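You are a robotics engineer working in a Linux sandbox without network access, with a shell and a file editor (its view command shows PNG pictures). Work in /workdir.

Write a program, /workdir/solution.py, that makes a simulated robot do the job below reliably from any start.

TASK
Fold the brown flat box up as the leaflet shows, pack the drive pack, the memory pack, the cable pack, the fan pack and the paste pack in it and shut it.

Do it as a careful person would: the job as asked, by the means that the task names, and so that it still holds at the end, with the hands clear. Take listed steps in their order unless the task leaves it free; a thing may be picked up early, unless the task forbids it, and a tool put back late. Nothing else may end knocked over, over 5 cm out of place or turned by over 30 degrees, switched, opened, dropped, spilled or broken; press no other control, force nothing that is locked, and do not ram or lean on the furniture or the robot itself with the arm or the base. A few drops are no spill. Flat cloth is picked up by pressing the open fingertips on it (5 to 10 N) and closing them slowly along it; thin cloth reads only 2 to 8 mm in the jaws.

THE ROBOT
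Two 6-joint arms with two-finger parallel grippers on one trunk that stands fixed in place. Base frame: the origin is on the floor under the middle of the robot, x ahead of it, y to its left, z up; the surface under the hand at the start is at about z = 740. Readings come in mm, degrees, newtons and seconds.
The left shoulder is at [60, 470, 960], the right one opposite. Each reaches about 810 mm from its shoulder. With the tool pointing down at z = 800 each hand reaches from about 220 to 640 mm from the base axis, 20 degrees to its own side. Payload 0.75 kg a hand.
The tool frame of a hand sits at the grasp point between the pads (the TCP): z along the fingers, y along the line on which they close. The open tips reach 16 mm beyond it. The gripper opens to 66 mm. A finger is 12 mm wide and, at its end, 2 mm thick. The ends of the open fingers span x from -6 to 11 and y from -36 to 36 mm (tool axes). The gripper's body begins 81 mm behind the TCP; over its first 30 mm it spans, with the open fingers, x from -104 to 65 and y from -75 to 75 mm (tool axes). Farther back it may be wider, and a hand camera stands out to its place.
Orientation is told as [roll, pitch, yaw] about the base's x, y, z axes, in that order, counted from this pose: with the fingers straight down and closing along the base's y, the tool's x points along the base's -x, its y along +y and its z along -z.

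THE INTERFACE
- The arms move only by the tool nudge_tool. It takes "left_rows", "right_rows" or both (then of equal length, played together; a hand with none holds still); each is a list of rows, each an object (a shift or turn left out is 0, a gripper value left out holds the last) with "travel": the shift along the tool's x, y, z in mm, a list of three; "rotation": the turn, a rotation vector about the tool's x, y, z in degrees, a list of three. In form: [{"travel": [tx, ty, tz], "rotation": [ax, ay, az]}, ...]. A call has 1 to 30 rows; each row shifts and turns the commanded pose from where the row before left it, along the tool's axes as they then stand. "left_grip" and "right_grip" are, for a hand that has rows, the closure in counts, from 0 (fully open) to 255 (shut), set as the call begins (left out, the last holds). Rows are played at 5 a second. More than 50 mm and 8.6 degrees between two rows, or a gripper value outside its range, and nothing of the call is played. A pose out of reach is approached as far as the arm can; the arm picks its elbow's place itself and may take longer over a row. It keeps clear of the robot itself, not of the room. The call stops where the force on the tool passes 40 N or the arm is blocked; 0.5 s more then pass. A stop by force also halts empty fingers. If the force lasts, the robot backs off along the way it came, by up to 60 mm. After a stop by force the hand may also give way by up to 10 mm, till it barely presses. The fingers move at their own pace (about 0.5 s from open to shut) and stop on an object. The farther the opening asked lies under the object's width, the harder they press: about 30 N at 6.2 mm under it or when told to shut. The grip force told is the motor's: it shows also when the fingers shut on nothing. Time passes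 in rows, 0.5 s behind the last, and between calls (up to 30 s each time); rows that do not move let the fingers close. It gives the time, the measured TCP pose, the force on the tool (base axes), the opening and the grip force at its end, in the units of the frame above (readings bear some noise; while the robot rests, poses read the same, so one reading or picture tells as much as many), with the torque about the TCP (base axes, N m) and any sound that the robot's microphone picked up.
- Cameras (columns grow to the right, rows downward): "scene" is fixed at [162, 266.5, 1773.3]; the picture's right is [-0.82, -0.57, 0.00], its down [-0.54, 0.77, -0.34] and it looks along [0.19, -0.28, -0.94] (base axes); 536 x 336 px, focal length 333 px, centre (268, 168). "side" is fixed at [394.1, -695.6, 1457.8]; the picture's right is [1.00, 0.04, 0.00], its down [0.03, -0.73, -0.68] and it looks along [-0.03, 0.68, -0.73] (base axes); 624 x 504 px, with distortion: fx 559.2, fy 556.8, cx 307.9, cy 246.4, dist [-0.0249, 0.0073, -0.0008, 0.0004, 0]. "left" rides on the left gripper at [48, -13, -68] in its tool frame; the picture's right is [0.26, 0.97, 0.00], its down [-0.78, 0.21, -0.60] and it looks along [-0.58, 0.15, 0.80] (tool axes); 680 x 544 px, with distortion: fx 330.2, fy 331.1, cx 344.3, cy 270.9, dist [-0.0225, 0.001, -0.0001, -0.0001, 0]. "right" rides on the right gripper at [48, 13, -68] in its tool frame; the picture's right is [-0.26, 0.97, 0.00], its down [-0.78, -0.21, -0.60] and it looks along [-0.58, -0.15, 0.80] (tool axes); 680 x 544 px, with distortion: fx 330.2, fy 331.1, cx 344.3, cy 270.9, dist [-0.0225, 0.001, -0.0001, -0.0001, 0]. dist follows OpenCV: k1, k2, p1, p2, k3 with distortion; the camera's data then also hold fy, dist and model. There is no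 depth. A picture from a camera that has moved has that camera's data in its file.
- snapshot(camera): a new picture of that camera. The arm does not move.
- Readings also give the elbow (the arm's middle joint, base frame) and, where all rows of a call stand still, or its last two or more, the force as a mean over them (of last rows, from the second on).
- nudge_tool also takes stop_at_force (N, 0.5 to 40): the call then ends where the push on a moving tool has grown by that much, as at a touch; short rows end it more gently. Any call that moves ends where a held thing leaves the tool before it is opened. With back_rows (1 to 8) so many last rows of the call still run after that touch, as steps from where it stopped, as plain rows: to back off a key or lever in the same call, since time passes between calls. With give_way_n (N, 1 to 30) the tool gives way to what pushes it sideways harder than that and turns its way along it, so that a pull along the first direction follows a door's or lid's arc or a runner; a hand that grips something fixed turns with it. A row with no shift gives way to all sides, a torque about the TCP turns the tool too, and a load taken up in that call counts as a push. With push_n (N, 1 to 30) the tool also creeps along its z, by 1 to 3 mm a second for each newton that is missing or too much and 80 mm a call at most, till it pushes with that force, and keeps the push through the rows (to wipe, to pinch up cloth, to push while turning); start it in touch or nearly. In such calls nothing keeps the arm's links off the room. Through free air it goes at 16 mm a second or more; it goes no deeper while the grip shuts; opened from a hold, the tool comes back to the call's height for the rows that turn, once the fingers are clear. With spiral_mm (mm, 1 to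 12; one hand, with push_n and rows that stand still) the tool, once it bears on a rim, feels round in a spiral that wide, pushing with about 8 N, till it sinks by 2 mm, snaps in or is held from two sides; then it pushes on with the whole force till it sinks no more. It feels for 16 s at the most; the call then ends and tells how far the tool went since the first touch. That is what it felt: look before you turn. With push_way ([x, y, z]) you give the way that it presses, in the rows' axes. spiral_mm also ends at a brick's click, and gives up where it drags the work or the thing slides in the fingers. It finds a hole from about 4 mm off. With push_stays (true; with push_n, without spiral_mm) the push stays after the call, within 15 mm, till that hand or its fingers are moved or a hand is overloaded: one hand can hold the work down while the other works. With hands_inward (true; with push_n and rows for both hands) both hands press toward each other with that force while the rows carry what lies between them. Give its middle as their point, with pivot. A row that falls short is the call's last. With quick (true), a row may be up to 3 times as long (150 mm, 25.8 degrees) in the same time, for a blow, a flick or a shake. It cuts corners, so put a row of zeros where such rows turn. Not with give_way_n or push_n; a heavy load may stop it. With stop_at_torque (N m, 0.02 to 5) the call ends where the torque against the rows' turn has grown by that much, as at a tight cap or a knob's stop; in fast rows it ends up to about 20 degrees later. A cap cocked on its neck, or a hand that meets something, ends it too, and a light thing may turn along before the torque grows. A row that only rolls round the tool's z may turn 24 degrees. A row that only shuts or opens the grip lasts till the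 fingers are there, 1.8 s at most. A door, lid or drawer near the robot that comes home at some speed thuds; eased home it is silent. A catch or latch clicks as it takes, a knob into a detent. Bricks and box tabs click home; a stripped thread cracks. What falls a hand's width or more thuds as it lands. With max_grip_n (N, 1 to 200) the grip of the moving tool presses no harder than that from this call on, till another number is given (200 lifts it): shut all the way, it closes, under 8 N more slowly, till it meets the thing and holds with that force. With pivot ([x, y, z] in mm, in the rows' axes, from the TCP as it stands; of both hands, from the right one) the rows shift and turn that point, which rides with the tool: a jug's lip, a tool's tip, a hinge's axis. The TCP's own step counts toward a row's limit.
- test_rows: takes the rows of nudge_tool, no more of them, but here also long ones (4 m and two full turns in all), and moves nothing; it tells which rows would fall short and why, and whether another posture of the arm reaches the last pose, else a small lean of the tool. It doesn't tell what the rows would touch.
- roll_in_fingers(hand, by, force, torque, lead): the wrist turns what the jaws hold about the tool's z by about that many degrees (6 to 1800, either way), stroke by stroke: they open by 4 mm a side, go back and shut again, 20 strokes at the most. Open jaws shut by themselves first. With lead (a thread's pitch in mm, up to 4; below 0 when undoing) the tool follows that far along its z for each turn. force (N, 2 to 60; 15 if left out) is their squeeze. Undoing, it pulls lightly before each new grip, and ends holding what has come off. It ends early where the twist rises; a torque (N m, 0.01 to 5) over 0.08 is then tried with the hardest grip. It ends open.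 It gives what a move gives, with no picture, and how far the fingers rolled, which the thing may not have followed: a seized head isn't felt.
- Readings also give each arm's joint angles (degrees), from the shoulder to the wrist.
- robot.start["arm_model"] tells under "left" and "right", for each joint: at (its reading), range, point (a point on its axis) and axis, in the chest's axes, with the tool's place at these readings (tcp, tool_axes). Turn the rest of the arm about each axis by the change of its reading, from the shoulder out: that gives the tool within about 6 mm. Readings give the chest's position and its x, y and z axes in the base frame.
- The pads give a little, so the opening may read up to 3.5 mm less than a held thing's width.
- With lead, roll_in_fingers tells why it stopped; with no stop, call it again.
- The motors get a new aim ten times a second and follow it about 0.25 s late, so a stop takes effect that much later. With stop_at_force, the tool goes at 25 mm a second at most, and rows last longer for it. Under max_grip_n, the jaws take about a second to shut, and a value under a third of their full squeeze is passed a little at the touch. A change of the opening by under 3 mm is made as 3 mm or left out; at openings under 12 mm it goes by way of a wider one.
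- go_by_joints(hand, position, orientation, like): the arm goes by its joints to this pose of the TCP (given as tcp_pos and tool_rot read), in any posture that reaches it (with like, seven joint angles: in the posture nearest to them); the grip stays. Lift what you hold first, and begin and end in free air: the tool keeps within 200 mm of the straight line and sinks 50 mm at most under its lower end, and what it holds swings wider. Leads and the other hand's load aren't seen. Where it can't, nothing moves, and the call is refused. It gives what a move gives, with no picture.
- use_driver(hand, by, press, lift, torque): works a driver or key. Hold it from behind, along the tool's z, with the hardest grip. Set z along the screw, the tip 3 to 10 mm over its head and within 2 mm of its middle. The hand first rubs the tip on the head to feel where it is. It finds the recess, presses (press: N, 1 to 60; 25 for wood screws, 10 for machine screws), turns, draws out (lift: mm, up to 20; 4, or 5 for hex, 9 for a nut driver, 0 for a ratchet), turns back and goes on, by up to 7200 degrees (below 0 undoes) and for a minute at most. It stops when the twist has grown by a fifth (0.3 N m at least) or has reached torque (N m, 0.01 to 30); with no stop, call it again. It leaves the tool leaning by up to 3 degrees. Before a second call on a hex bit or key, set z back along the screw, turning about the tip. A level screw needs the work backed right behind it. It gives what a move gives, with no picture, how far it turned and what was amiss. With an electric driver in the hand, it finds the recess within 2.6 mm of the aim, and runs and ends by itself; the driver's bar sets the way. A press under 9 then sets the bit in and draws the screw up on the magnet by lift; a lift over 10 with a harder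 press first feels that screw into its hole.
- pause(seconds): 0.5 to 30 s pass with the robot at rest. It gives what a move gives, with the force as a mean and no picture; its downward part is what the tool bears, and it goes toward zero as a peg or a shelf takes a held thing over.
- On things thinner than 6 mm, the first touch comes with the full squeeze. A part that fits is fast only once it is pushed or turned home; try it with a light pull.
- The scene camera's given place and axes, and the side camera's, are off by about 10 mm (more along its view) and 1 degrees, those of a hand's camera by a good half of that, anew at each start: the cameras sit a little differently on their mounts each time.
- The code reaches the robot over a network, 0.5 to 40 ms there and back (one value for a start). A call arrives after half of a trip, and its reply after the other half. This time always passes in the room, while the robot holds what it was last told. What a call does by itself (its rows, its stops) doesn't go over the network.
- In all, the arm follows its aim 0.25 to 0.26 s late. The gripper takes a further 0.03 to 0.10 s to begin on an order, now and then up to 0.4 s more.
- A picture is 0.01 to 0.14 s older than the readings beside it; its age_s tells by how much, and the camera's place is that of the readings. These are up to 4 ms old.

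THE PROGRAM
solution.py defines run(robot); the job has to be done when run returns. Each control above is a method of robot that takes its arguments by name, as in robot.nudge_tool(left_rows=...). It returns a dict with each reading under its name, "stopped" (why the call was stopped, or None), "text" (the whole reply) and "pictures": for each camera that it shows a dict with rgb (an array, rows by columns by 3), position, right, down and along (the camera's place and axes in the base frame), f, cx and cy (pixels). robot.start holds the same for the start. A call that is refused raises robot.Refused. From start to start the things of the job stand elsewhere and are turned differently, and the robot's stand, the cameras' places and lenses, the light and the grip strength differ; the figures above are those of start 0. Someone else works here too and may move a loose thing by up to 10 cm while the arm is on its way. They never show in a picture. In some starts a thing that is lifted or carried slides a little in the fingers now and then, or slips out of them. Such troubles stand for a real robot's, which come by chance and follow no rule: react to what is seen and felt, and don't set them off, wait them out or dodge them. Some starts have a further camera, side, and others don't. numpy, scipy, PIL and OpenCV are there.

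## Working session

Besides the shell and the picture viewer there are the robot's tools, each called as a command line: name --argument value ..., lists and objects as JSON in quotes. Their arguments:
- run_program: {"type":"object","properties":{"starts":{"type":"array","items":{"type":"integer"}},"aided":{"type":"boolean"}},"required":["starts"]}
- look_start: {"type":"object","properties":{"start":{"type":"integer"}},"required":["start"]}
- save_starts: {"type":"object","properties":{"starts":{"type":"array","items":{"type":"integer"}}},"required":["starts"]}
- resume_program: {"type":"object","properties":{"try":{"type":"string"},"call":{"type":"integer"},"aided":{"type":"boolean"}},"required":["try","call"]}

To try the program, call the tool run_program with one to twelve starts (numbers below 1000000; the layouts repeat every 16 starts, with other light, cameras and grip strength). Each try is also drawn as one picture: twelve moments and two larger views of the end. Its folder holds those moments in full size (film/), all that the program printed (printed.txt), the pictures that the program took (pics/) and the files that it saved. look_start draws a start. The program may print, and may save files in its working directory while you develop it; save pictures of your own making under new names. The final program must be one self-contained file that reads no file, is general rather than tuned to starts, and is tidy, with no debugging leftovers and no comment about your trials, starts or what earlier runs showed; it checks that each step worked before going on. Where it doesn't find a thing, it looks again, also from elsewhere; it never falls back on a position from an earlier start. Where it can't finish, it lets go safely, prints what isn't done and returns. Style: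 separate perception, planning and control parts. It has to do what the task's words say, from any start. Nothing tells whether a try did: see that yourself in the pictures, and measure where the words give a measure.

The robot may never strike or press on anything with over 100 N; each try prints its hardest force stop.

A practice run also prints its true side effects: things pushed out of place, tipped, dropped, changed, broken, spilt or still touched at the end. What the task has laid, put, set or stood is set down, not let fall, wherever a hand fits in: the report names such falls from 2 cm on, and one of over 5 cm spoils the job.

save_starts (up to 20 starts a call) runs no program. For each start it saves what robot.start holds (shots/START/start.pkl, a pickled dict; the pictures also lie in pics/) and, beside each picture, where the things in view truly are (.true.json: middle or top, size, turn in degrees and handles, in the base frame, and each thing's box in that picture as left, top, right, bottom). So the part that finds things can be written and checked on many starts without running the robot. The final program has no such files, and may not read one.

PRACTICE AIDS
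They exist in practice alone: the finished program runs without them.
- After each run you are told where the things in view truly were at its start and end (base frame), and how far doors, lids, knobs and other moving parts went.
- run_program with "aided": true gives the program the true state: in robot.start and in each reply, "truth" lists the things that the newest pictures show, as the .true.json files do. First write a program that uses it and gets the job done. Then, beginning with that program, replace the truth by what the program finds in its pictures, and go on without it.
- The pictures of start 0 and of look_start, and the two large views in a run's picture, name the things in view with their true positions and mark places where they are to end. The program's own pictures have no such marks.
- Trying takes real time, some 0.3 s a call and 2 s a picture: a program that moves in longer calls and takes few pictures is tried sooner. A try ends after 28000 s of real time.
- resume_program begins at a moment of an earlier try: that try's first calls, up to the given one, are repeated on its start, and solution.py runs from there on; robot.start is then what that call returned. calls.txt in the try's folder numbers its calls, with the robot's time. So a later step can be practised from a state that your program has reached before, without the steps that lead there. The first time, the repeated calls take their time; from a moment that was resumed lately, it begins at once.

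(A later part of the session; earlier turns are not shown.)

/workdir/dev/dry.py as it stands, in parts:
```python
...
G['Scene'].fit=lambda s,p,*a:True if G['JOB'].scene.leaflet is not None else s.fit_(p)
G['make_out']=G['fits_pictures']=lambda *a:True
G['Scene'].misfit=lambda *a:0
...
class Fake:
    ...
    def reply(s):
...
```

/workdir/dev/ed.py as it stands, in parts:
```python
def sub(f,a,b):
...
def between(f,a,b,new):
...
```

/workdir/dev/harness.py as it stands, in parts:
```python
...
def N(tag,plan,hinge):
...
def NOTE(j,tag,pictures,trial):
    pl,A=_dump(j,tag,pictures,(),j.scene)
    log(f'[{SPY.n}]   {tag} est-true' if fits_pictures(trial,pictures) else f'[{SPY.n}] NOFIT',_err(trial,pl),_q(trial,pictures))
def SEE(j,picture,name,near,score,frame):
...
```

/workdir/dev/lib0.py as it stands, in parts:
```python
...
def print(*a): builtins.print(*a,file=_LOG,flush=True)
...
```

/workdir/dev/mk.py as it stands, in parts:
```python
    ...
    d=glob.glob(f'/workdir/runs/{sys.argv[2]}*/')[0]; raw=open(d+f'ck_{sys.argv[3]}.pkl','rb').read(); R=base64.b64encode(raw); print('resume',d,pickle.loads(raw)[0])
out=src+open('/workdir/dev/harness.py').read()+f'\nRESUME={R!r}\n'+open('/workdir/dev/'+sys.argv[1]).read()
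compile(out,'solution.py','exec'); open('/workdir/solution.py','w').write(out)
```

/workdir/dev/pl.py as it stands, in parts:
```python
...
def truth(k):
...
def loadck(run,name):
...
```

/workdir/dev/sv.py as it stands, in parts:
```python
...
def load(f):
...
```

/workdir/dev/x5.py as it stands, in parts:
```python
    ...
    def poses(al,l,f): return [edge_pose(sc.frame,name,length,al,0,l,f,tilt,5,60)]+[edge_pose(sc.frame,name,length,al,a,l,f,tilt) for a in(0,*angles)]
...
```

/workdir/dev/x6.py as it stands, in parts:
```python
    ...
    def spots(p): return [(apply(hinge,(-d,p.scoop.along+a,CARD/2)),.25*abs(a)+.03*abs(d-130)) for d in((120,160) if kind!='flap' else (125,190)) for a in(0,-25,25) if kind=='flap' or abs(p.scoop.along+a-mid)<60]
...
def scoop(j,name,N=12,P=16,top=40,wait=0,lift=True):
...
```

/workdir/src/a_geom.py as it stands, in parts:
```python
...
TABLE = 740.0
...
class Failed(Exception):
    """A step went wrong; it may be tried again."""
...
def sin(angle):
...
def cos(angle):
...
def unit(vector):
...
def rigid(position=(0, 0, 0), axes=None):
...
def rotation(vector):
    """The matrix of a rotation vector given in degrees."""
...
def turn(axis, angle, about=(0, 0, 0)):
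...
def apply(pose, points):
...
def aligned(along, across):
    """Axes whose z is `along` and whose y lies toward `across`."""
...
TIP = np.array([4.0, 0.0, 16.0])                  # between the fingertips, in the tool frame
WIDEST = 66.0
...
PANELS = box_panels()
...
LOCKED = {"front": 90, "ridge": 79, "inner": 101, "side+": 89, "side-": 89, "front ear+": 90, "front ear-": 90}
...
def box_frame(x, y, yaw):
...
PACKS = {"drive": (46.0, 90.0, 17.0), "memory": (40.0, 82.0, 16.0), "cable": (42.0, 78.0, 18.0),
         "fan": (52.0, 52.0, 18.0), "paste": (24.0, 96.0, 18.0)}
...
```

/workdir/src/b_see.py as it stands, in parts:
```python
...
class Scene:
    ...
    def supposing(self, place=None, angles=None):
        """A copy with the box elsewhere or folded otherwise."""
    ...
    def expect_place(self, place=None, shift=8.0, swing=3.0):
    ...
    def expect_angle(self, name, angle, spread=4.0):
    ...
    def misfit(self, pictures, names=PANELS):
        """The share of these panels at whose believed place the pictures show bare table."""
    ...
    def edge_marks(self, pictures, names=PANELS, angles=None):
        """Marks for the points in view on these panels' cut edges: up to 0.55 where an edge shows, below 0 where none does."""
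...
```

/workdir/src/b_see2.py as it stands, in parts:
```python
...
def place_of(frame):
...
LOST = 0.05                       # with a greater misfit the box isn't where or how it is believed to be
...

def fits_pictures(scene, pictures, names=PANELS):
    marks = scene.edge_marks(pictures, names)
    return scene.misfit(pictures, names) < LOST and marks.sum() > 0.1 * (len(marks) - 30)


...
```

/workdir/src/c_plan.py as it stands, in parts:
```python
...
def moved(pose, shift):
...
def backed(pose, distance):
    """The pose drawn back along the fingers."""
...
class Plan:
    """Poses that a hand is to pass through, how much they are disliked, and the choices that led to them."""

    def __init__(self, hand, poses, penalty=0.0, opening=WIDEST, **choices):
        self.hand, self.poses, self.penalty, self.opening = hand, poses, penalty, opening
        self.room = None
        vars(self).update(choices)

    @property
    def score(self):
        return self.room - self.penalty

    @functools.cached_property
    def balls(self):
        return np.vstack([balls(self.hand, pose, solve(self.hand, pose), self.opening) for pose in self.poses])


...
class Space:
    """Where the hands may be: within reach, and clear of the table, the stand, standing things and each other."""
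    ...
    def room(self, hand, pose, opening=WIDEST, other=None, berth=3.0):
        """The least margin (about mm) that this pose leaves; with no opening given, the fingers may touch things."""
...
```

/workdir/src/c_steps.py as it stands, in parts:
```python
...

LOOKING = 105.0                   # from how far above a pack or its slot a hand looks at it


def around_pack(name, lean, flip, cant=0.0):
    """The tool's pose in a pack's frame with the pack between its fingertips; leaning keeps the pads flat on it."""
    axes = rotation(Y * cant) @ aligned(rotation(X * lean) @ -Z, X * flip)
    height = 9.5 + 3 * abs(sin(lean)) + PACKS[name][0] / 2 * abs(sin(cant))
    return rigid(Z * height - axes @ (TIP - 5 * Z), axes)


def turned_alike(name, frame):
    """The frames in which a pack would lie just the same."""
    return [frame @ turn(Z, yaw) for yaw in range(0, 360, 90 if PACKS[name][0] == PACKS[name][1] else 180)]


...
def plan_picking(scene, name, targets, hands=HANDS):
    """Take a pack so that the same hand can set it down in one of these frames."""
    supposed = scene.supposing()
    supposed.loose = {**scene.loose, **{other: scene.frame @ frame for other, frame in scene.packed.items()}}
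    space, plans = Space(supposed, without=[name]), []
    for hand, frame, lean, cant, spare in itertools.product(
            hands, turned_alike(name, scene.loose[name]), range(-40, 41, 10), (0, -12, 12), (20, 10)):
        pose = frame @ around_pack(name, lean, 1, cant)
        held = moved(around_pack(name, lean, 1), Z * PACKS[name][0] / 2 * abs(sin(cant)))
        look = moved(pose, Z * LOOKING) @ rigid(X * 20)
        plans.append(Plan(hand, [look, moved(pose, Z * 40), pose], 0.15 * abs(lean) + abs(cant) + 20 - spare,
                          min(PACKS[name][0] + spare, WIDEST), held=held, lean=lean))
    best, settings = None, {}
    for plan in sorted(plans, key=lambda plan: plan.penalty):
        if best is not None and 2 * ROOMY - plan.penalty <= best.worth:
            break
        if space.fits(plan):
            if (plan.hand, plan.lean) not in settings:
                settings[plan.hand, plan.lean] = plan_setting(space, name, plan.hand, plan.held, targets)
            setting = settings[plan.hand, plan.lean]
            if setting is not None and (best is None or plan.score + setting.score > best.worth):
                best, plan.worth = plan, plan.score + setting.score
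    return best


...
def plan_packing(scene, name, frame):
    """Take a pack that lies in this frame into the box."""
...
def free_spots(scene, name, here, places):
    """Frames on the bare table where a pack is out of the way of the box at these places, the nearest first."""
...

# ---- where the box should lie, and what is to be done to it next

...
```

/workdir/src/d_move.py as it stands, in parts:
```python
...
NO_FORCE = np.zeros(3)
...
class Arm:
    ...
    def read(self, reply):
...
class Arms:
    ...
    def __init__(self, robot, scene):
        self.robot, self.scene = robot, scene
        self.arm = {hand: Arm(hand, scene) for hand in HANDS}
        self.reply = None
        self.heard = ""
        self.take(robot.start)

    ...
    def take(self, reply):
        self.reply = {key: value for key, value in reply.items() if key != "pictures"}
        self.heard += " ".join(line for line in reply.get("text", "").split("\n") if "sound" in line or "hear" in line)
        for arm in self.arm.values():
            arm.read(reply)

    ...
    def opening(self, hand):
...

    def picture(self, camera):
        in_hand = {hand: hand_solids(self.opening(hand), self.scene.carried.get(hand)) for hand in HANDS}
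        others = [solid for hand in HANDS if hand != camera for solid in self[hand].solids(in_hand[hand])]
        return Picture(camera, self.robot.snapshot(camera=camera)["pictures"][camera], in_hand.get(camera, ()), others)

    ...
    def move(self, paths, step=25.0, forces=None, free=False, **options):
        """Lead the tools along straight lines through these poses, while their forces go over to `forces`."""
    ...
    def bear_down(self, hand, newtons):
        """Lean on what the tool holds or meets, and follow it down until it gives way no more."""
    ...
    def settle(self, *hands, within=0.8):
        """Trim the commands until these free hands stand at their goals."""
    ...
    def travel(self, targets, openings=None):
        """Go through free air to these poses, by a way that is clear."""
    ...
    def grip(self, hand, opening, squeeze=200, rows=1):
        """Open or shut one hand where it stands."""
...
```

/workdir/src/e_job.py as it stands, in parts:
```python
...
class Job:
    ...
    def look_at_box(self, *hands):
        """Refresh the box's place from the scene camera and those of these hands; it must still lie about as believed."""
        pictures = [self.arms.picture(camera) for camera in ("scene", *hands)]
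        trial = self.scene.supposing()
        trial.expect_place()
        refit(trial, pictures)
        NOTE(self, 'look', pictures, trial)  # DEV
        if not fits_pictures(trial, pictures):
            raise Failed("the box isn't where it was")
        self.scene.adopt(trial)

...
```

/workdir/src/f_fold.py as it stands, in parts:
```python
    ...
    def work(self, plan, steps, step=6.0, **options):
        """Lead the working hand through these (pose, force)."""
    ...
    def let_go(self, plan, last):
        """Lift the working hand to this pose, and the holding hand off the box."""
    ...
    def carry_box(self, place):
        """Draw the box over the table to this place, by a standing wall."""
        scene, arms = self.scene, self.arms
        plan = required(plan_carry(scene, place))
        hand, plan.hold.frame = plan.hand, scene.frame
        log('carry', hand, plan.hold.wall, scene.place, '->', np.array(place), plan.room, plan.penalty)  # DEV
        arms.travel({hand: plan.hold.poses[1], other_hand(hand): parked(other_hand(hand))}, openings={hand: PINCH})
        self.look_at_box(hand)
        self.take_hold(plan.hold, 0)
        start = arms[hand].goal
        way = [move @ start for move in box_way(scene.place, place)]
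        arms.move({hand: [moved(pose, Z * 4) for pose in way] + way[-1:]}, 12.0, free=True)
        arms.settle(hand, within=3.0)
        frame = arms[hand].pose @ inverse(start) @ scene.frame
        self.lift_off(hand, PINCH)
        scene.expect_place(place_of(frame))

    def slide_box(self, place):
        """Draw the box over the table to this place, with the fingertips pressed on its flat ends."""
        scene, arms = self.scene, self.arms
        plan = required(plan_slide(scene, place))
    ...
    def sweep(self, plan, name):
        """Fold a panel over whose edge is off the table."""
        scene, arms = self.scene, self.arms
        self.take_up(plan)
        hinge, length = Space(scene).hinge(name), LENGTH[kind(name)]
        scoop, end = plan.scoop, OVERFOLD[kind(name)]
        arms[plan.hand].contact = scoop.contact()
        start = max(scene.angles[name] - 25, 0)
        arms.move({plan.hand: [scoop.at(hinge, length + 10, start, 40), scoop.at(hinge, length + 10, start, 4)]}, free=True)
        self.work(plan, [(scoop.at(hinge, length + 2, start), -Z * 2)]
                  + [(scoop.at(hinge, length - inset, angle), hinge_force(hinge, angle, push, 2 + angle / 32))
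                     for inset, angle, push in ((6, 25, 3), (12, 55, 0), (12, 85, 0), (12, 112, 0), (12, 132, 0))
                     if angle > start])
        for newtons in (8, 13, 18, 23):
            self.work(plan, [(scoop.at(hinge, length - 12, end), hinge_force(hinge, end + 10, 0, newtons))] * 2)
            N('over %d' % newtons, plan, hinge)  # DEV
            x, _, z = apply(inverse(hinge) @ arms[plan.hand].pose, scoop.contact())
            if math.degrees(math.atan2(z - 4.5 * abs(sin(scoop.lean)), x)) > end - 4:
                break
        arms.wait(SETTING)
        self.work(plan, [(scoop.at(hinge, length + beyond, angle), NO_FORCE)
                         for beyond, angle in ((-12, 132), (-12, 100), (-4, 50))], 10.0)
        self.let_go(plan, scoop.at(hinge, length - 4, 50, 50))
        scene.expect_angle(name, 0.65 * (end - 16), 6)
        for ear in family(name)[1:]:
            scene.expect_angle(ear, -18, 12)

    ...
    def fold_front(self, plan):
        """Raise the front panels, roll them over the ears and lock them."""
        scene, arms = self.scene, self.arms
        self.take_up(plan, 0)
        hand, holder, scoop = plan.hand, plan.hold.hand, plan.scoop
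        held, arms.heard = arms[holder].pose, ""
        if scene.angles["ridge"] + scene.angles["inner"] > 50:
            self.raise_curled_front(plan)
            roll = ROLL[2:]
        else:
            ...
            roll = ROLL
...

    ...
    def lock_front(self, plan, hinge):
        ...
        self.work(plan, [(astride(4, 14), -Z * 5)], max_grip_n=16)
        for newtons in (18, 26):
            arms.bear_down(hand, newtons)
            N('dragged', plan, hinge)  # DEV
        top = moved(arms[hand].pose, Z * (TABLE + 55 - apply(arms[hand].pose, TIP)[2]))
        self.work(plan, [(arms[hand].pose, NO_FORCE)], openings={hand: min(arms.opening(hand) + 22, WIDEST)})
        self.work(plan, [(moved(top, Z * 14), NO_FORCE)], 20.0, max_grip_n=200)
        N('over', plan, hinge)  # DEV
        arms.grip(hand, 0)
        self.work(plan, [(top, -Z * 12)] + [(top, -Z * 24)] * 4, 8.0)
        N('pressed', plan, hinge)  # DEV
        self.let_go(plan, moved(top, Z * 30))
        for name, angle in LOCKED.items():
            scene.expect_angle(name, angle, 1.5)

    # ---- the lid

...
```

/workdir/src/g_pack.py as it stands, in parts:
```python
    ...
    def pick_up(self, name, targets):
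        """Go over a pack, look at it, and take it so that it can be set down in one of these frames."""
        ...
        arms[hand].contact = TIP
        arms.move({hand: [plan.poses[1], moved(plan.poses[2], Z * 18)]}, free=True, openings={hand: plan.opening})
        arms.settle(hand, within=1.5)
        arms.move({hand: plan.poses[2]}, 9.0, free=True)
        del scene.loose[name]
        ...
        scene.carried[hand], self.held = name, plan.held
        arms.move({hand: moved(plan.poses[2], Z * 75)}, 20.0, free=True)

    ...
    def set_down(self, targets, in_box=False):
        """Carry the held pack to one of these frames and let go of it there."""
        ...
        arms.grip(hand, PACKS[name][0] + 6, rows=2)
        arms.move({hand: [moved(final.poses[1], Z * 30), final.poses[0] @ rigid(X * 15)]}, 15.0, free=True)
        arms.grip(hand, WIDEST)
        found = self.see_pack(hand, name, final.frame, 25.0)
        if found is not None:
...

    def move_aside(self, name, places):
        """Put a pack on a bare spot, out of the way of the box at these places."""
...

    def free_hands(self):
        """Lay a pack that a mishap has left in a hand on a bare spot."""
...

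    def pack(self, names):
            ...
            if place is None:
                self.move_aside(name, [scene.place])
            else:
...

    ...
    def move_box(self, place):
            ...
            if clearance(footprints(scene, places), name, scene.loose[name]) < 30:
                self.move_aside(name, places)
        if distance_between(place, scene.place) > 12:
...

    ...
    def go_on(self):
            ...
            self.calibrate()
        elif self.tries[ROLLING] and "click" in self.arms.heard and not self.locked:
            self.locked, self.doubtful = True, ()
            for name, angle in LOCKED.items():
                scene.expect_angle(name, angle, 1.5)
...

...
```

```bash
cd /workdir && for s in 26 28 29 31 34 39; do echo "== $s"; grep -E "roll tip|low tip|shut tip|rocked|dragged|click|stopped|pressed|over tip|curled" runs/062_start$s/log.txt | sed -E 's/ [-+b](side|fear|bear|wing)=[-0-9]+//g; s/the commanded pose.*//' | cut -c1-150; done
```

```text
== 26
[251] roll tip(r34,116° y20) F6,6 w25/0 | (422, -40, 741, 10, 0) bwall=2 fwall=90 innerwall=12 walltop=17
[252] roll tip(r32,150° y16) F2,9 w50/2 | (423, -36, 741, 12, 0) bwall=2 fwall=90 innerwall=13 walltop=48
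[253] roll tip(r30,-173° y16) F2,9 w50/3 | (423, -36, 741, 12, 0) bwall=2 fwall=87 innerwall=14 walltop=85
[254] roll tip(r35,-145° y17) F3,9 w39/1 | (423, -37, 741, 11, 0) bwall=2 fwall=89 innerwall=33 walltop=95
[255] roll tip(r38,-131° y17) F3,7 w31/1 | (423, -38, 741, 11, 0) bwall=2 fwall=88 innerwall=47 walltop=97
[256] low tip(r9,170° y16) F3,4 w31/1 | (422, -40, 741, 10, 0) bwall=2 fwall=89 innerwall=63 walltop=96
[258] shut tip(r7,93° y15) F-5,1 w11/33 | (423, -39, 743, 11, 1) bwall=2 fwall=90 innerwall=110 walltop=70
[259] rocked tip(r5,113° y15) F-8,-3 w9/24 | (423, -40, 742, 10, 0) bwall=2 fwall=90 innerwall=111 walltop=69
  !! 262 ['heard: click, click']
[263] dragged tip(r2,175° y16) F3,27 w8/16 | (423, -41, 741, 10, 0) bwall=2 fwall=90 innerwall=100 walltop=80
[264] dragged tip(r2,175° y16) F5,35 w8/16 | (423, -41, 741, 10, 0) bwall=2 fwall=90 innerwall=100 walltop=80
  !! 265 ['stopped in row 2 (right hand): the force on the tool passed its limit at 51 N (the readings are from after the stop); 
FAILED: the arms were stopped (stopped in row 2 (right hand): the force on the tool passed its limit at 51 N (the readings are from after the stop); 
[288] over tip(r14,102° y-1) F5,6 w2/33 | (424, -38, 743, 10, 1) fwall=90 innerwall=100 flap=107 walltop=80
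[313] over tip(r18,98° y30) F2,1 w2/34 | (425, -37, 742, 11, 1) fwall=90 innerwall=101 flap=59 walltop=80
[359] over tip(r23,106° y28) F3,12 w2/33 | (430, -38, 742, 10, 0) fwall=90 innerwall=101 walltop=79
== 28
[238] roll tip(r32,112° y32) F6,4 w25/0 | (402, -44, 741, 10, 0) bwall=2 fwall=90 innerwall=12 walltop=17
[239] roll tip(r33,151° y29) F1,8 w51/3 | (404, -42, 741, 11, 0) bwall=2 fwall=90 innerwall=13 walltop=49
[240] roll tip(r32,-174° y30) F-1,6 w51/3 | (403, -42, 741, 10, 0) bwall=2 fwall=90 innerwall=13 walltop=82
  !! 241 ['stopped in row 4 (right hand): the held thing left the tool; 
[242] roll tip(r33,-154° y31) F4,7 w39/1 | (403, -43, 741, 10, 0) bwall=2 fwall=88 innerwall=19 walltop=97
  !! 243 ['stopped in row 5 (right hand): the held thing left the tool; 
[244] roll tip(r34,-138° y31) F3,5 w31/1 | (404, -44, 741, 10, 0) bwall=2 fwall=88 innerwall=39 walltop=95
[245] low tip(r14,116° y32) F4,6 w31/1 | (404, -44, 741, 10, 0) bwall=2 fwall=89 innerwall=60 walltop=97
[247] shut tip(r18,96° y34) F-4,2 w16/22 | (404, -46, 743, 9, 1) bwall=1 fwall=90 innerwall=102 walltop=70
[248] rocked tip(r15,92° y33) F-7,-2 w9/27 | (405, -46, 741, 9, 0) bwall=1 fwall=90 innerwall=111 walltop=69
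[250] dragged tip(r15,92° y34) F-2,18 w9/14 | (405, -47, 741, 9, 0) bwall=1 fwall=90 innerwall=105 walltop=75
  !! 251 ['heard: click, click']
[251] dragged tip(r14,91° y34) F-2,22 w9/14 | (405, -47, 741, 9, 0) bwall=1 fwall=90 innerwall=100 walltop=80
[253] over tip(r70,89° y40) F0,-5 w31/0 | (404, -47, 743, 9, 1) bwall=2 fwall=90 innerwall=99 walltop=80
[255] pressed tip(r54,87° y36) F-2,26 w0/24 | (404, -48, 741, 9, 0) bwall=2 fwall=90 innerwall=99 walltop=80
[280] over tip(r15,97° y-10) F7,3 w2/30 | (405, -49, 742, 9, 0) fwall=90 innerwall=100 flap=106 walltop=80
[304] over tip(r17,86° y31) F8,-0 w2/30 | (410, -48, 745, 9, 1) fwall=90 innerwall=100 flap=58 walltop=80
[355] over tip(r23,126° y28) F3,5 w2/30 | (415, -41, 743, 9, 1) fwall=90 innerwall=101 walltop=80
== 29
[279] roll tip(r31,109° y17) F6,5 w25/0 | (422, -41, 741, 9, 0) bwall=2 fwall=90 innerwall=12 walltop=17
[280] roll tip(r31,151° y15) F2,8 w51/2 | (423, -39, 741, 10, 0) bwall=2 fwall=90 innerwall=13 walltop=50
[281] roll tip(r29,-171° y14) F2,8 w51/3 | (423, -39, 741, 10, 0) bwall=2 fwall=88 innerwall=14 walltop=85
  !! 282 ['stopped in row 4 (right hand): the held thing left the tool; 
[283] roll tip(r30,-152° y15) F3,7 w39/1 | (423, -39, 741, 10, 0) bwall=2 fwall=88 innerwall=19 walltop=97
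  !! 284 ['stopped in row 3 (right hand): the held thing left the tool; 
[285] roll tip(r31,-136° y17) F4,6 w32/1 | (423, -41, 741, 9, 0) bwall=2 fwall=88 innerwall=37 walltop=96
[286] low tip(r17,112° y18) F3,6 w30/1 | (423, -42, 741, 9, 0) bwall=2 fwall=89 innerwall=57 walltop=97
[288] shut tip(r18,89° y20) F-6,2 w16/20 | (423, -43, 742, 8, 0) bwall=2 fwall=90 innerwall=102 walltop=70
[289] rocked tip(r18,83° y19) F-7,-3 w9/24 | (424, -43, 742, 8, 0) bwall=2 fwall=90 innerwall=111 walltop=69
[291] dragged tip(r17,81° y19) F2,13 w9/17 | (423, -44, 741, 8, 0) bwall=2 fwall=90 innerwall=105 walltop=75
[292] dragged tip(r16,81° y19) F-4,20 w9/17 | (423, -44, 741, 8, 0) bwall=2 fwall=90 innerwall=102 walltop=78
[294] over tip(r72,86° y19) F-2,-5 w31/0 | (423, -44, 743, 8, 1) bwall=2 fwall=90 innerwall=101 walltop=78
[296] pressed tip(r52,82° y16) F-0,23 w0/22 | (423, -45, 741, 7, 0) bwall=2 fwall=90 innerwall=101 walltop=78
[317] curled up tip(r60,112° y17) F7,2 w66/0 | (427, -46, 744, 7, 2) bwall=2 fwall=90 innerwall=101 walltop=78
[318] roll tip(r24,-159° y15) F3,3 w50/0 | (428, -43, 746, 9, 2) bwall=2 fwall=90 innerwall=100 walltop=79
[319] roll tip(r31,-129° y16) F5,2 w39/0 | (428, -43, 745, 9, 2) bwall=2 fwall=90 innerwall=100 walltop=79
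[320] roll tip(r34,-112° y16) F5,2 w31/0 | (428, -43, 745, 9, 2) bwall=2 fwall=90 innerwall=100 walltop=79
[321] low tip(r5,63° y15) F5,4 w31/0 | (428, -43, 744, 9, 1) bwall=2 fwall=90 innerwall=100 walltop=79
  !! 323 ['heard: click, click']
[323] shut tip(r16,90° y20) F-6,1 w11/29 | (428, -44, 746, 8, 2) bwall=2 fwall=90 innerwall=100 walltop=80
[324] rocked tip(r18,96° y18) F-8,-5 w9/29 | (428, -45, 747, 8, 3) bwall=2 fwall=90 innerwall=101 walltop=80
[326] dragged tip(r10,100° y20) F-0,17 w9/16 | (427, -47, 741, 7, 0) bwall=2 fwall=90 innerwall=101 walltop=80
[328] dragged tip(r6,106° y20) F-2,24 w9/16 | (427, -47, 741, 7, 0) bwall=2 fwall=90 innerwall=101 walltop=80
  !! 329 ['stopped in row 1 (right hand): the force on the tool passed its limit at 52 N (the readings are from after the stop); 
FAILED: the arms were stopped (stopped in row 1 (right hand): the force on the tool passed its limit at 52 N (the readings are from after the stop); 
[354] over tip(r14,108° y-1) F5,8 w2/29 | (425, -46, 741, 8, 0) fwall=90 innerwall=100 flap=108 walltop=80
[378] over tip(r17,105° y-4) F6,0 w2/29 | (425, -44, 742, 8, 0) fwall=90 innerwall=100 lid=-1 flap=59 walltop=80
[427] over tip(r22,96° y1) F3,13 w2/29 | (430, -47, 742, 7, 0) fwall=90 innerwall=100 flap=59 walltop=80
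== 31
[318] roll tip(r34,117° y23) F8,6 w25/0 | (424, -38, 741, -7, 0) bwall=2 fwall=90 innerwall=11 walltop=28
[319] roll tip(r31,149° y20) F4,8 w51/2 | (426, -36, 741, -5, 0) bwall=2 fwall=90 innerwall=13 walltop=52
[320] roll tip(r28,-166° y20) F2,6 w51/2 | (426, -36, 741, -5, 0) bwall=2 fwall=88 innerwall=13 walltop=89
[321] roll tip(r33,-139° y22) F5,6 w40/1 | (425, -37, 741, -6, 0) bwall=2 fwall=89 innerwall=31 walltop=97
[322] roll tip(r37,-123° y23) F5,7 w32/1 | (424, -38, 741, -6, 0) bwall=2 fwall=89 innerwall=48 walltop=97
[323] low tip(r3,104° y17) F5,5 w30/1 | (424, -39, 741, -7, 0) bwall=2 fwall=89 innerwall=64 walltop=96
[325] shut tip(r12,45° y17) F-3,-1 w12/22 | (426, -37, 743, -5, 1) bwall=2 fwall=90 innerwall=110 walltop=70
[326] rocked tip(r8,42° y17) F-9,-4 w9/17 | (425, -39, 742, -6, 0) bwall=2 fwall=90 innerwall=110 walltop=70
  !! 329 ['heard: click, click']
[329] dragged tip(r6,9° y19) F8,25 w9/14 | (424, -40, 741, -7, 0) bwall=2 fwall=90 innerwall=100 walltop=80
[330] dragged tip(r6,9° y19) F9,35 w9/14 | (424, -40, 741, -7, 0) bwall=2 fwall=90 innerwall=100 walltop=80
  !! 331 ['stopped in row 1 (right hand): the force on the tool passed its limit at 54 N (the readings are from after the stop); 
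FAILED: the arms were stopped (stopped in row 1 (right hand): the force on the tool passed its limit at 54 N (the readings are from after the stop); 
[354] over tip(r18,116° y-4) F4,11 w2/24 | (427, -41, 743, -6, 1) fwall=90 innerwall=100 flap=107 walltop=81
[378] over tip(r15,66° y22) F9,-0 w2/24 | (424, -37, 742, -5, 0) fwall=90 innerwall=100 lid=-2 flap=59 walltop=81
[439] over tip(r27,119° y5) F1,18 w2/24 | (417, -42, 742, 7, 0) fwall=90 innerwall=100 flap=59 walltop=81
== 34
[265] roll tip(r39,126° y-32) F6,5 w25/0 | (427, -40, 741, 6, 0) bwall=1 fwall=90 innerwall=13 walltop=25
[266] roll tip(r47,141° y-32) F14,30 w49/0 | (428, -39, 741, 6, 0) bwall=1 fwall=91 innerwall=12 walltop=38
  !! 267 ['stopped in row 2 (right hand): the force on the tool passed its limit at 43 N (the readings are from after the stop); 
FAILED: the arms were stopped (stopped in row 2 (right hand): the force on the tool passed its limit at 43 N (the readings are from after the stop); 
[290] roll tip(r39,131° y-36) F6,6 w25/1 | (422, 51, 741, 2, 0) bwall=2 fwall=90 innerwall=8 walltop=34
[291] roll tip(r38,160° y-35) F6,8 w51/2 | (421, 51, 741, 2, 0) bwall=2 fwall=90 innerwall=12 walltop=56
[292] roll tip(r39,-168° y-35) F5,7 w51/2 | (421, 51, 741, 2, 0) bwall=2 fwall=90 innerwall=21 walltop=80
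  !! 293 ['stopped in row 5 (right hand): the held thing left the tool; 
[294] roll tip(r37,-152° y-35) F8,4 w39/2 | (423, 53, 742, 1, 0) bwall=2 fwall=87 innerwall=27 walltop=91
[295] roll tip(r34,-141° y-33) F8,5 w31/1 | (424, 54, 741, 0, 0) bwall=2 fwall=88 innerwall=38 walltop=93
[296] low tip(r19,128° y-31) F9,5 w32/1 | (424, 54, 741, 0, 0) bwall=1 fwall=89 innerwall=56 walltop=96
[298] shut tip(r22,109° y-31) F-1,1 w20/24 | (424, 54, 745, 1, 2) bwall=1 fwall=91 innerwall=87 walltop=79
[299] rocked tip(r17,105° y-32) F-10,-0 w9/33 | (425, 55, 741, 1, 0) bwall=1 fwall=90 innerwall=112 walltop=68
[301] dragged tip(r16,102° y-30) F-9,14 w9/16 | (424, 54, 741, 1, 0) bwall=1 fwall=90 innerwall=106 walltop=74
[302] dragged tip(r15,102° y-30) F-7,21 w9/16 | (424, 54, 741, 1, 0) bwall=1 fwall=90 innerwall=101 walltop=80
  !! 303 ['stopped in row 1 (right hand): the force on the tool passed its limit at 40 N (the readings are from after the stop); 
FAILED: the arms were stopped (stopped in row 1 (right hand): the force on the tool passed its limit at 40 N (the readings are from after the stop); 
[356] curled up tip(r59,116° y-34) F6,2 w66/1 | (421, -42, 743, 8, 1) bwall=1 fwall=90 innerwall=99 walltop=80
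  !! 357 ['heard: click, click']
[357] roll tip(r30,-160° y-37) F3,3 w50/0 | (422, -38, 745, 9, 2) bwall=2 fwall=90 innerwall=99 walltop=80
[358] roll tip(r37,-136° y-36) F3,1 w39/0 | (422, -38, 745, 9, 2) bwall=2 fwall=90 innerwall=99 walltop=80
[359] roll tip(r39,-120° y-34) F6,2 w31/0 | (421, -38, 744, 9, 2) bwall=2 fwall=90 innerwall=99 walltop=80
[360] low tip(r3,113° y-36) F6,4 w31/0 | (422, -38, 743, 9, 1) bwall=2 fwall=90 innerwall=99 walltop=80
[362] shut tip(r11,96° y-30) F-6,4 w11/33 | (421, -38, 742, 9, 0) bwall=2 fwall=90 innerwall=101 walltop=80
[363] rocked tip(r11,105° y-29) F-8,-0 w9/33 | (421, -39, 742, 8, 0) bwall=2 fwall=90 innerwall=101 walltop=79
[365] dragged tip(r10,104° y-30) F-2,21 w9/16 | (420, -40, 741, 8, 0) bwall=2 fwall=90 innerwall=101 walltop=79
[369] dragged tip(r2,178° y-30) F-0,27 w9/16 | (420, -40, 741, 8, 0) bwall=2 fwall=90 innerwall=101 walltop=79
[371] over tip(r57,87° y-35) F-0,-5 w31/0 | (420, -39, 742, 8, 0) bwall=2 fwall=90 innerwall=100 walltop=79
[373] pressed tip(r52,88° y-33) F2,28 w0/26 | (420, -39, 741, 8, 0) bwall=2 fwall=90 innerwall=100 walltop=79
[398] over tip(r14,98° y3) F6,6 w2/32 | (421, -40, 742, 8, 1) fwall=90 innerwall=101 flap=108 walltop=79
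[423] over tip(r19,115° y29) F5,3 w2/33 | (421, -37, 743, 8, 1) fwall=90 innerwall=101 flap=59 walltop=79
[469] over tip(r21,95° y27) F3,12 w2/33 | (428, -35, 742, 9, 0) fwall=90 innerwall=101 walltop=79
== 39
  !! 123 ['stopped in row 2 (left hand): the force on the tool passed its limit at 40 N (the readings are from after the stop); 
FAILED: the arms were stopped (stopped in row 2 (left hand): the force on the tool passed its limit at 40 N (the readings are from after the stop); 
[353] roll tip(r31,105° y21) F8,5 w25/0 | (426, -28, 741, -4, 0) bwall=2 fwall=90 innerwall=12 walltop=20
[354] roll tip(r27,145° y18) F4,7 w50/2 | (428, -26, 741, -3, 0) bwall=2 fwall=90 innerwall=13 walltop=50
[355] roll tip(r24,-171° y18) F2,7 w50/2 | (428, -26, 741, -3, 0) bwall=2 fwall=88 innerwall=14 walltop=84
  !! 356 ['stopped in row 4 (right hand): the held thing left the tool; 
[357] roll tip(r28,-151° y18) F6,6 w38/0 | (428, -27, 741, -3, 0) bwall=2 fwall=89 innerwall=21 walltop=93
[358] roll tip(r27,-134° y19) F6,8 w31/1 | (428, -27, 741, -3, 0) bwall=2 fwall=88 innerwall=32 walltop=97
[359] low tip(r16,76° y18) F6,5 w30/0 | (428, -27, 741, -3, 0) bwall=2 fwall=89 innerwall=59 walltop=97
[361] shut tip(r22,57° y19) F-3,1 w10/32 | (428, -27, 742, -3, 0) bwall=2 fwall=90 innerwall=110 walltop=70
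[362] rocked tip(r20,60° y20) F-10,-2 w9/27 | (427, -28, 741, -4, 0) bwall=2 fwall=90 innerwall=111 walltop=69
[364] dragged tip(r20,55° y20) F-1,15 w9/16 | (427, -28, 741, -4, 0) bwall=2 fwall=90 innerwall=106 walltop=74
[365] dragged tip(r19,54° y20) F1,22 w9/16 | (427, -28, 741, -4, 0) bwall=2 fwall=90 innerwall=101 walltop=79
[367] over tip(r71,83° y23) F-1,-6 w31/0 | (427, -29, 743, -4, 1) bwall=2 fwall=90 innerwall=100 walltop=79
  !! 369 ['heard: click, click']
[369] pressed tip(r55,79° y22) F-2,31 w0/26 | (426, -30, 741, -5, 0) bwall=2 fwall=90 innerwall=98 walltop=81
[393] over tip(r17,125° y-7) F4,2 w2/33 | (423, -38, 743, -6, 1) fwall=90 innerwall=100 flap=106 walltop=81
[419] over tip(r18,85° y19) F9,0 w2/33 | (423, -35, 743, -6, 1) fwall=90 innerwall=100 lid=-1 flap=58 walltop=80
[480] over tip(r23,110° y6) F3,11 w2/33 | (421, -39, 742, 7, 0) fwall=90 innerwall=100 flap=58 walltop=80
```

```bash
cd /workdir && grep -h -o -E "heard: [a-z, ]+" runs/0[456]*/log.txt | sort | uniq -c; for s in 35 39 27; do echo "== $s"; grep -E "over [0-9]+ |stopped|SURVEY" runs/062_start$s/log.txt | sed -E 's/ [-+](fear|bear)=[-0-9]+//g; s/the commanded pose.*//' | head -16 | cut -c1-150; done; cat dev/ed.py
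```

```text
     17 heard: click, click
== 35
[59] t=102 SURVEY [396  34 180] e [-3.   1.8  0.1] mf 0.000 m 0.33/682 
[73] t=148 SURVEY [420  47 190] e [-3.4  1.6  0.2] mf 0.000 m 0.31/743 
[104] t=198 SURVEY [421  45 190] e [-1.9  2.2  0.6] mf 0.000 m 0.30/706 side+=42(46) fe+=1(-0) be+=1(-0) side-=23 fe-=-2 be-=-0
[117] over 8 tip(r37,139° y62) F10,11 w66/1 | (423, 44, 741, -171, 0) bwall=1 -side=142 +side=46
[118] over 13 tip(r37,142° y62) F10,14 w66/1 | (423, 44, 741, -171, 0) bwall=1 -side=145 +side=46
[119] over 18 tip(r37,145° y61) F8,17 w66/1 | (423, 44, 741, -170, 0) bwall=1 -side=148 +side=46
[128] t=237 SURVEY [421  46 190] e [-1.9  1.   0.1] mf 0.008 m 0.28/672 side-=94 fe-=-36 be-=-38
[140] over 8 tip(r37,133° y27) F21,25 w66/0 | (426, 47, 741, -168, 0) bwall=1 -side=92 +side=137
[141] over 13 tip(r37,134° y27) F18,29 w66/0 | (426, 47, 741, -168, 0) bwall=1 -side=92 +side=137
  !! 142 ['stopped in row 2 (right hand): the force on the tool passed its limit at 40 N (the readings are from after the stop); 
FAILED: the arms were stopped (stopped in row 2 (right hand): the force on the tool passed its limit at 40 N (the readings are from after the stop); 
[151] t=276 SURVEY [459  70 197] e [-1.8  1.8  0.5] mf 0.005 m 0.28/623 side+=76(77) fe+=1(-1) be+=0(-1)
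[172] t=311 SURVEY [461  70 197] e [-1.3  1.3 -0. ] mf 0.003 m 0.29/619 fe+=86(89)
[185] t=332 SURVEY [419  43 174] e [-2.4  2.3  0.6] mf 0.008 m 0.30/599 
[206] t=357 SURVEY [416  42 173] e [-2.5  1.7 -0.1] mf 0.010 m 0.30/597 fe-=-29
[219] t=375 SURVEY [415  42 173] e [-2.8  1.9 -0. ] mf 0.010 m 0.30/605 fe-=-29
== 39
[52] t=96 SURVEY [426 -96 -10] e [-1.1 -4.5 -0.7] mf 0.000 m 0.32/634 
[85] t=148 SURVEY [432 -91 -10] e [-0.4 -5.3 -1.1] mf 0.000 m 0.31/638 side+=23 fe+=-1 be+=-0 side-=47(47) fe-=1(0) be-=0(0)
[97] over 8 tip(r37,138° y-10) F9,14 w66/1 | (433, -88, 741, -9, 0) bwall=1 -side=46 lid=-1 +side=142
[98] over 13 tip(r37,141° y-10) F10,16 w66/1 | (433, -88, 741, -9, 0) bwall=1 -side=46 lid=-1 +side=145
[99] over 18 tip(r37,145° y-10) F13,18 w66/1 | (433, -88, 741, -9, 0) bwall=1 -side=46 lid=-1 +side=148
[108] t=186 SURVEY [431 -93 -11] e [-0.6 -5.2 -0.5] mf 0.001 m 0.29/586 side+=94 fe+=-42 be+=-40
[120] over 8 tip(r40,132° y-27) F21,26 w66/0 | (437, -93, 741, -13, 0) bwall=1 -side=133 +side=93
[121] over 13 tip(r39,132° y-26) F16,28 w66/0 | (438, -93, 741, -13, 0) bwall=1 -side=134 +side=93
[122] over 18 tip(r39,132° y-27) F13,30 w66/0 | (438, -94, 741, -13, 0) bwall=1 -side=134 +side=93
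  !! 123 ['stopped in row 2 (left hand): the force on the tool passed its limit at 40 N (the readings are from after the stop); 
FAILED: the arms were stopped (stopped in row 2 (left hand): the force on the tool passed its limit at 40 N (the readings are from after the stop); 
[132] t=226 SURVEY [ 470 -117  -18] e [ 0.  -5.2 -1.2] mf 0.000 m 0.33/666 side-=78(76) fe-=1(-1) be-=-2(-1)
[165] t=273 SURVEY [420 -49   5] e [ 0.3 -4.8 -0.6] mf 0.002 m 0.30/584 
[183] t=296 SURVEY [422 -49   7] e [ 1.1 -4.7 -0.6] mf 0.001 m 0.29/548 fe+=-41
[201] t=319 SURVEY [423 -49   9] e [-0.  -5.  -0.5] mf 0.001 m 0.29/548 fe+=-42
[222] t=355 SURVEY [424 -49   9] e [ 0.  -4.2 -0.4] mf 0.001 m 0.32/566 fe+=86
== 27
[72] t=125 SURVEY [ 417 -105  -16] e [0.3 5.6 0.2] mf 0.000 m 0.32/736 
[102] t=176 SURVEY [ 420 -102  -16] e [0.1 6.1 0.6] mf 0.000 m 0.29/669 side+=23 fe+=-2 be+=-0 side-=46(47) fe-=0(0) be-=2(0)
[114] over 8 tip(r34,139° y1) F11,10 w66/0 | (419, -108, 741, -17, 0) -side=47 +side=140
[115] over 13 tip(r34,142° y1) F11,14 w66/1 | (419, -108, 741, -17, 0) -side=47 +side=143
[116] over 18 tip(r34,146° y1) F17,16 w66/1 | (419, -108, 741, -17, 0) -side=47 +side=147
[125] t=214 SURVEY [ 418 -102  -17] e [1.1 5.4 0. ] mf 0.001 m 0.30/621 side+=92 fe+=-39 be+=-36
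[138] over 8 tip(r37,139° y-36) F22,23 w66/0 | (419, -107, 741, -18, 0) -side=143 +side=92
[139] over 13 tip(r37,139° y-38) F8,26 w66/1 | (419, -108, 741, -18, 0) -side=144 +side=92
[140] over 18 tip(r36,143° y-37) F16,25 w66/1 | (420, -108, 741, -18, 0) -side=148 +side=92
[149] t=257 SURVEY [ 421 -102  -18] e [0.6 4.9 0. ] mf 0.001 m 0.33/644 side-=93(93) fe-=-36(-37) be-=-39(-39)
[165] t=276 SURVEY [420 -44   8] e [-0.2  5.4  0.5] mf 0.005 m 0.26/622 
[186] t=298 SURVEY [420 -43   8] e [-0.6  6.1  0.7] mf 0.002 m 0.28/599 fe+=-36
[207] t=320 SURVEY [422 -43   8] e [-0.3  6.   0.7] mf 0.002 m 0.28/593 fe+=-37
[227] t=346 SURVEY [423 -44   9] e [-0.7  6.4  0.7] mf 0.004 m 0.28/611 fe+=-36
[240] t=364 SURVEY [423 -43   9] e [-0.8  6.5  0.7] mf 0.002 m 0.28/608 fe+=-36
def sub(f,a,b):
    f='/workdir/src/'+f if '/' not in f else f
    s=open(f).read(); assert s.count(a)==1,(f,a[:60],s.count(a)); open(f,'w').write(s.replace(a,b))
def between(f,a,b,new):
    f='/workdir/src/'+f if '/' not in f else f
    s=open(f).read(); assert s.count(a)==1,(f,a[:60],s.count(a)); i=s.index(a); j=len(s) if b is None else s.index(b,i+1); open(f,'w').write(s[:i]+new+s[j:])
```

```bash
cd /workdir && cat > /tmp/e.py <<'EOF'
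exec(open('/workdir/dev/ed.py').read())
# 1 lenient look
sub('b_see2.py','''def fits_pictures(scene, pictures, names=PANELS):
    marks = scene.edge_marks(pictures, names)
    return scene.misfit(pictures, names) < LOST and marks.sum() > 0.1 * (len(marks) - 30)
''','''def fits_pictures(scene, pictures, names=PANELS, least_mark=0.1):
    marks = scene.edge_marks(pictures, names)
    return scene.misfit(pictures, names) < LOST and marks.sum() + 3 > least_mark * len(marks)
''')
sub('e_job.py','if not fits_pictures(trial, pictures):','if not fits_pictures(trial, pictures, least_mark=-0.045):')
sub('/workdir/dev/harness.py','if fits_pictures(trial,pictures) else','if fits_pictures(trial,pictures,least_mark=-.045) else')
sub('/workdir/dev/dry.py',"G['fits_pictures']=lambda *a:True","G['fits_pictures']=lambda *a,**k:True")
sub('f_fold.py','''        scene.expect_place(place_of(frame))

''','''        scene.expect_place(place_of(frame))
        if not self.locked:
            scene.expect_angle(plan.hold.wall, 86, 5)

''')
# 2 lock
between('f_fold.py','        for newtons in (18, 26):','        for name, angle in LOCKED.items():','''        for newtons in (18, 26):
            if not arms.clicked:
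                arms.bear_down(hand, newtons)
                N('dragged', plan, hinge)  # DEV
        top = moved(arms[hand].pose, Z * (TABLE + 55 - apply(arms[hand].pose, TIP)[2]))
        self.work(plan, [(moved(arms[hand].pose, Z * 2), NO_FORCE)])
        arms.grip(hand, min(arms.opening(hand) + 22, WIDEST))
        self.work(plan, [(moved(top, Z * 14), NO_FORCE)], 20.0)
        N('over', plan, hinge)  # DEV
        if not arms.clicked:
            arms.grip(hand, 0)
            self.work(plan, [(top, -Z * 12)] + [(top, -Z * 24)] * 4, 8.0)
            N('pressed', plan, hinge)  # DEV
        self.let_go(plan, moved(top, Z * 30))
''')
sub('f_fold.py','held, arms.heard = arms[holder].pose, ""','held, arms.clicked = arms[holder].pose, False')
sub('d_move.py','self.heard = ""','self.clicked = False                          # whether a click has been heard')
sub('d_move.py','''self.heard += " ".join(line for line in reply.get("text", "").split("\\n") if "sound" in line or "hear" in line)''','''self.clicked |= bool(re.search(r"heard:.*click", reply.get("text", "")))''')
sub('g_pack.py','"click" in self.arms.heard','self.arms.clicked')
# 3 sweep
sub('f_fold.py','''            if math.degrees(math.atan2(z - 4.5 * abs(sin(scoop.lean)), x)) > end - 4:
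''','''            if math.degrees(math.atan2(z - 4.5 * abs(sin(scoop.lean)), x)) > end - 4 or arms.load(plan.hand) > 31:
''')
sub('d_move.py','''    def picture(self, camera):''','''    def load(self, hand):
        return np.linalg.norm(self.reply[hand + "_force"])

    def picture(self, camera):''')
# 4 viewing pose, 5 twist
sub('c_steps.py','''def turned_alike(name, frame):''','''def looking_down_on(pose):
    """A pose above this one and turned alike, from which the hand's camera sees all round its fingertips."""
    above = backed(pose, LOOKING / -pose[2, 2]) if pose[2, 0] < 0 else moved(pose, Z * LOOKING)
    return moved(above, unit(pose[:3, 0] * [1, 1, 0]) * (34 - 45 * abs(pose[2, 0])))


def turned_alike(name, frame):''')
between('c_steps.py','    for hand, frame, lean, cant, spare in itertools.product(','    best, settings = None, {}','''    for hand, frame, lean, cant, (twist, spare) in itertools.product(
            hands, turned_alike(name, scene.loose[name]), range(-50, 51, 10), (0, -12, 12), GRASPS):
        pose = frame @ turn(Z, twist) @ around_pack(name, lean, cant)
        held = moved(around_pack(name, lean), Z * PACKS[name][0] / 2 * abs(sin(cant)))
        penalty = 0.15 * abs(lean) + max(abs(lean) - 45, 0) + abs(cant) + 0.5 * abs(twist) + max(20 - spare, 0)
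        plans.append(Plan(hand, [looking_down_on(pose), moved(pose, Z * 75), moved(pose, Z * 35), pose], penalty,
                          min(PACKS[name][0] + spare, WIDEST), held=held, lean=lean))
''')
sub('c_steps.py','''def around_pack(name, lean, flip, cant=0.0):''','''@functools.cache
def around_pack(name, lean, cant=0.0):''')
sub('c_steps.py','''aligned(rotation(X * lean) @ -Z, X * flip)
    height = 9.5''','''aligned(rotation(X * lean) @ -Z, X)
    height = 9.5''')
sub('c_steps.py','''a hand looks at it
''','''a hand looks at it
# How far askew the fingers come down round a pack, which they turn as they shut, and how much wider they are than it.
GRASPS = ((0, 20), (0, 10), (-24, 32), (24, 32))
''')
sub('g_pack.py','''        arms.move({hand: [plan.poses[1], moved(plan.poses[2], Z * 18)]}, free=True, openings={hand: plan.opening})
        arms.settle(hand, within=1.5)
        arms.move({hand: plan.poses[2]}, 9.0, free=True)''','''        _, above, _, around = plan.poses
        arms.move({hand: [above, moved(around, Z * 18)]}, free=True, openings={hand: plan.opening})
        arms.settle(hand, within=1.5)
        arms.move({hand: around}, 9.0, free=True)''')
sub('g_pack.py','arms.move({hand: moved(plan.poses[2], Z * 75)}, 20.0, free=True)','arms.move({hand: above}, 20.0, free=True)')
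sub('g_pack.py','''        arms.move({hand: [moved(final.poses[1], Z * 30), final.poses[0] @ rigid(X * 15)]}, 15.0, free=True)
        arms.grip(hand, WIDEST)
''','''        arms.move({hand: [moved(final.poses[1], Z * 30), final.poses[0]]}, 15.0, free=True)
        look = looking_down_on(final.poses[1])
        arms.travel({hand: look} if Space(scene).room(hand, look) > 0 else {}, openings={hand: WIDEST})
''')
EOF
python3 /tmp/e.py; python3 -V; cat > /tmp/a.py <<'EOF'
exec(open('/workdir/dev/pl.py').read())
d=glob.glob('/workdir/runs/062_start32/ck_*.pkl'); nm=sorted(d)[-1][-6:-4]; loadck('062_start32',nm)
print({k:place_of(v) for k,v in sc.loose.items()},list(sc.packed),place_of(sc.leaflet),sc.place)
t=time.time(); p=plan_packing(sc,'memory',sc.loose['memory']); print(p and (p.hand,p.worth,p.penalty,p.lean),time.time()-t)
for yaw in range(0,180,15):
    f=box_frame(*sc.loose['memory'][:2,3],yaw); p=plan_packing(sc,'memory',f)
    s2=sc.supposing(); s2.loose={**sc.loose,'memory':f}
    q=[plan_picking(s2,'memory',[s]) for s in free_spots(s2,'memory',f[:3,3],[sc.place])[:12]]
    print(yaw,p and (p.hand,round(p.worth),p.penalty,p.lean),[x and round(x.worth) for x in q])
EOF
python3 /tmp/a.py
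```

```text
Python 3.13.15
{'fan': array([ 597., -337.,   20.]), 'paste': array([348., 425.,  60.]), 'cable': array([ 369., -425.,   99.]), 'memory': array([654., 197., 170.])} ['drive'] [664. -96.   2.] [419. -69.  -1.]
('left', np.float64(-0.29470603331172995), 27.0, -20) 0.09327125549316406
0 ('left', 5, 15.0, -20) [9, 7, 7, 7, 11, 7, 7, None, 2, 7, 7, 7]
15 ('left', 12, 15.0, -20) [17, 15, 15, 15, 19, 15, 15, None, 10, 15, 15, 15]
30 ('left', 1, 15.0, 20) [22, 18, 18, 18, 25, 20, 18, None, 10, 18, 18, 18]
45 ('left', -1, 15.0, 20) [30, 19, 22, 25, 32, 28, 19, None, 11, 19, 19, 19]
60 ('left', -11, 27.0, 20) [33, 22, 25, 27, 35, 30, 22, None, 15, 22, 22, 22]
75 ('left', -17, 27.0, 20) [32, 21, 25, 27, 35, 30, 21, None, 14, 21, 21, 21]
90 None [21, 17, 17, 17, 23, 18, 17, None, 10, 17, 17, 17]
105 None [17, 17, 17, 17, 19, 17, 17, None, 10, 17, 17, 17]
120 ('left', 10, 15.0, -20) [15, 13, 13, 13, 17, 13, 13, None, 8, 13, 13, 13]
135 ('left', -5, 27.0, -20) [2, -3, -3, -3, 4, -1, -3, None, -8, -3, -3, -3]
150 ('left', -4, 27.0, -20) [-1, -2, -2, -2, 1, -2, -2, None, -7, -2, -2, -2]
165 ('left', -2, 27.0, -20) [2, 0, 0, 0, 4, 0, 0, None, -5, 0, 0, 0]
```

```bash
cd /workdir && cat > /tmp/e.py <<'EOF'
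exec(open('/workdir/dev/ed.py').read())
between('g_pack.py','    def move_aside(self, name, places):','    def free_hands(self):','''    def move_aside(self, name, spots):
        """Put a pack on one of these spots."""
        spot = choose_spot(self.scene, name, spots)
        if spot is None:
            raise Failed(f"there is no spot to put the {name} pack")
        self.pick_up(name, [spot])
        self.set_down([spot])

''')
sub('g_pack.py','self.move_aside(name, [scene.place])','self.move_aside(name, handy_spots(scene, name))')
sub('g_pack.py','self.move_aside(name, places)','self.move_aside(name, free_spots(scene, name, scene.loose[name][:3, 3], places))')
sub('c_steps.py','''# ---- where the box should lie''','''def handy_spots(scene, name):
    """The free spots from which a pack is easily packed."""
    for spot in free_spots(scene, name, scene.loose[name][:3, 3], [scene.place])[:60]:
        plan = plan_packing(scene, name, spot)
        if plan is not None and plan.worth > 18:
            yield spot


def choose_spot(scene, name, spots):
    """The first of these spots to which a hand brings a pack with ease, else the best, or None."""
    options = [(-np.inf, None)]
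    for spot in itertools.islice(spots, 12):
        plan = plan_picking(scene, name, [spot])
        if plan is not None:
            options.append((plan.worth, spot))
            if plan.worth > 10:
                break
    return max(options, key=by_score)[1]


# ---- where the box should lie''')
EOF
python3 /tmp/e.py; cat > /tmp/a.py <<'EOF'
exec(open('/workdir/dev/pl.py').read())
d=glob.glob('/workdir/runs/062_start32/ck_*.pkl'); nm=sorted(d)[-1][-6:-4]; loadck('062_start32',nm)
t=time.time(); s=choose_spot(sc,'memory',handy_spots(sc,'memory')); print(place_of(s),time.time()-t)
rng=np.random.default_rng(0); bad=[]; n=0
for k in range(16):
    D=truth(100+k); lf=[v for m,v in D.items() if 'leaflet' in m]
    for name in PACKS:
        t=D.get(name+' pack')
        if not t: print('none',k,name); continue
        yaw=t['yaw']+(90 if t['size'][0]>t['size'][1] else 0)
        for i in range(6):
            r,a=rng.uniform(30,100),rng.uniform(0,360); f=box_frame(t['centre'][0]+r*cos(a),t['centre'][1]+r*sin(a),yaw+rng.uniform(-20,20))
            s2=sc.supposing(np.array([2000,0,0.])); s2.loose={name:f}; s2.packed={}; s2.leaflet=None; n+=1
            y=np.sign(f[1,3])*330
            if plan_picking(s2,name,[box_frame(400,y,a) for a in (0,45,90,135)]) is None: bad.append((k,name,place_of(f)))
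print(n,len(bad)); [print(b) for b in bad]
EOF
python3 /tmp/a.py; grep -h -i -E "someone|moved" runs/06[02]*/*.txt | cut -c1-160 | head
```

```text
[620. 275.  71.] 2.8974761962890625
480 3
(9, 'memory', array([185., 454., -97.]))
(9, 'memory', array([ 201.,  382., -118.]))
(12, 'memory', array([693., 237., 152.]))
```

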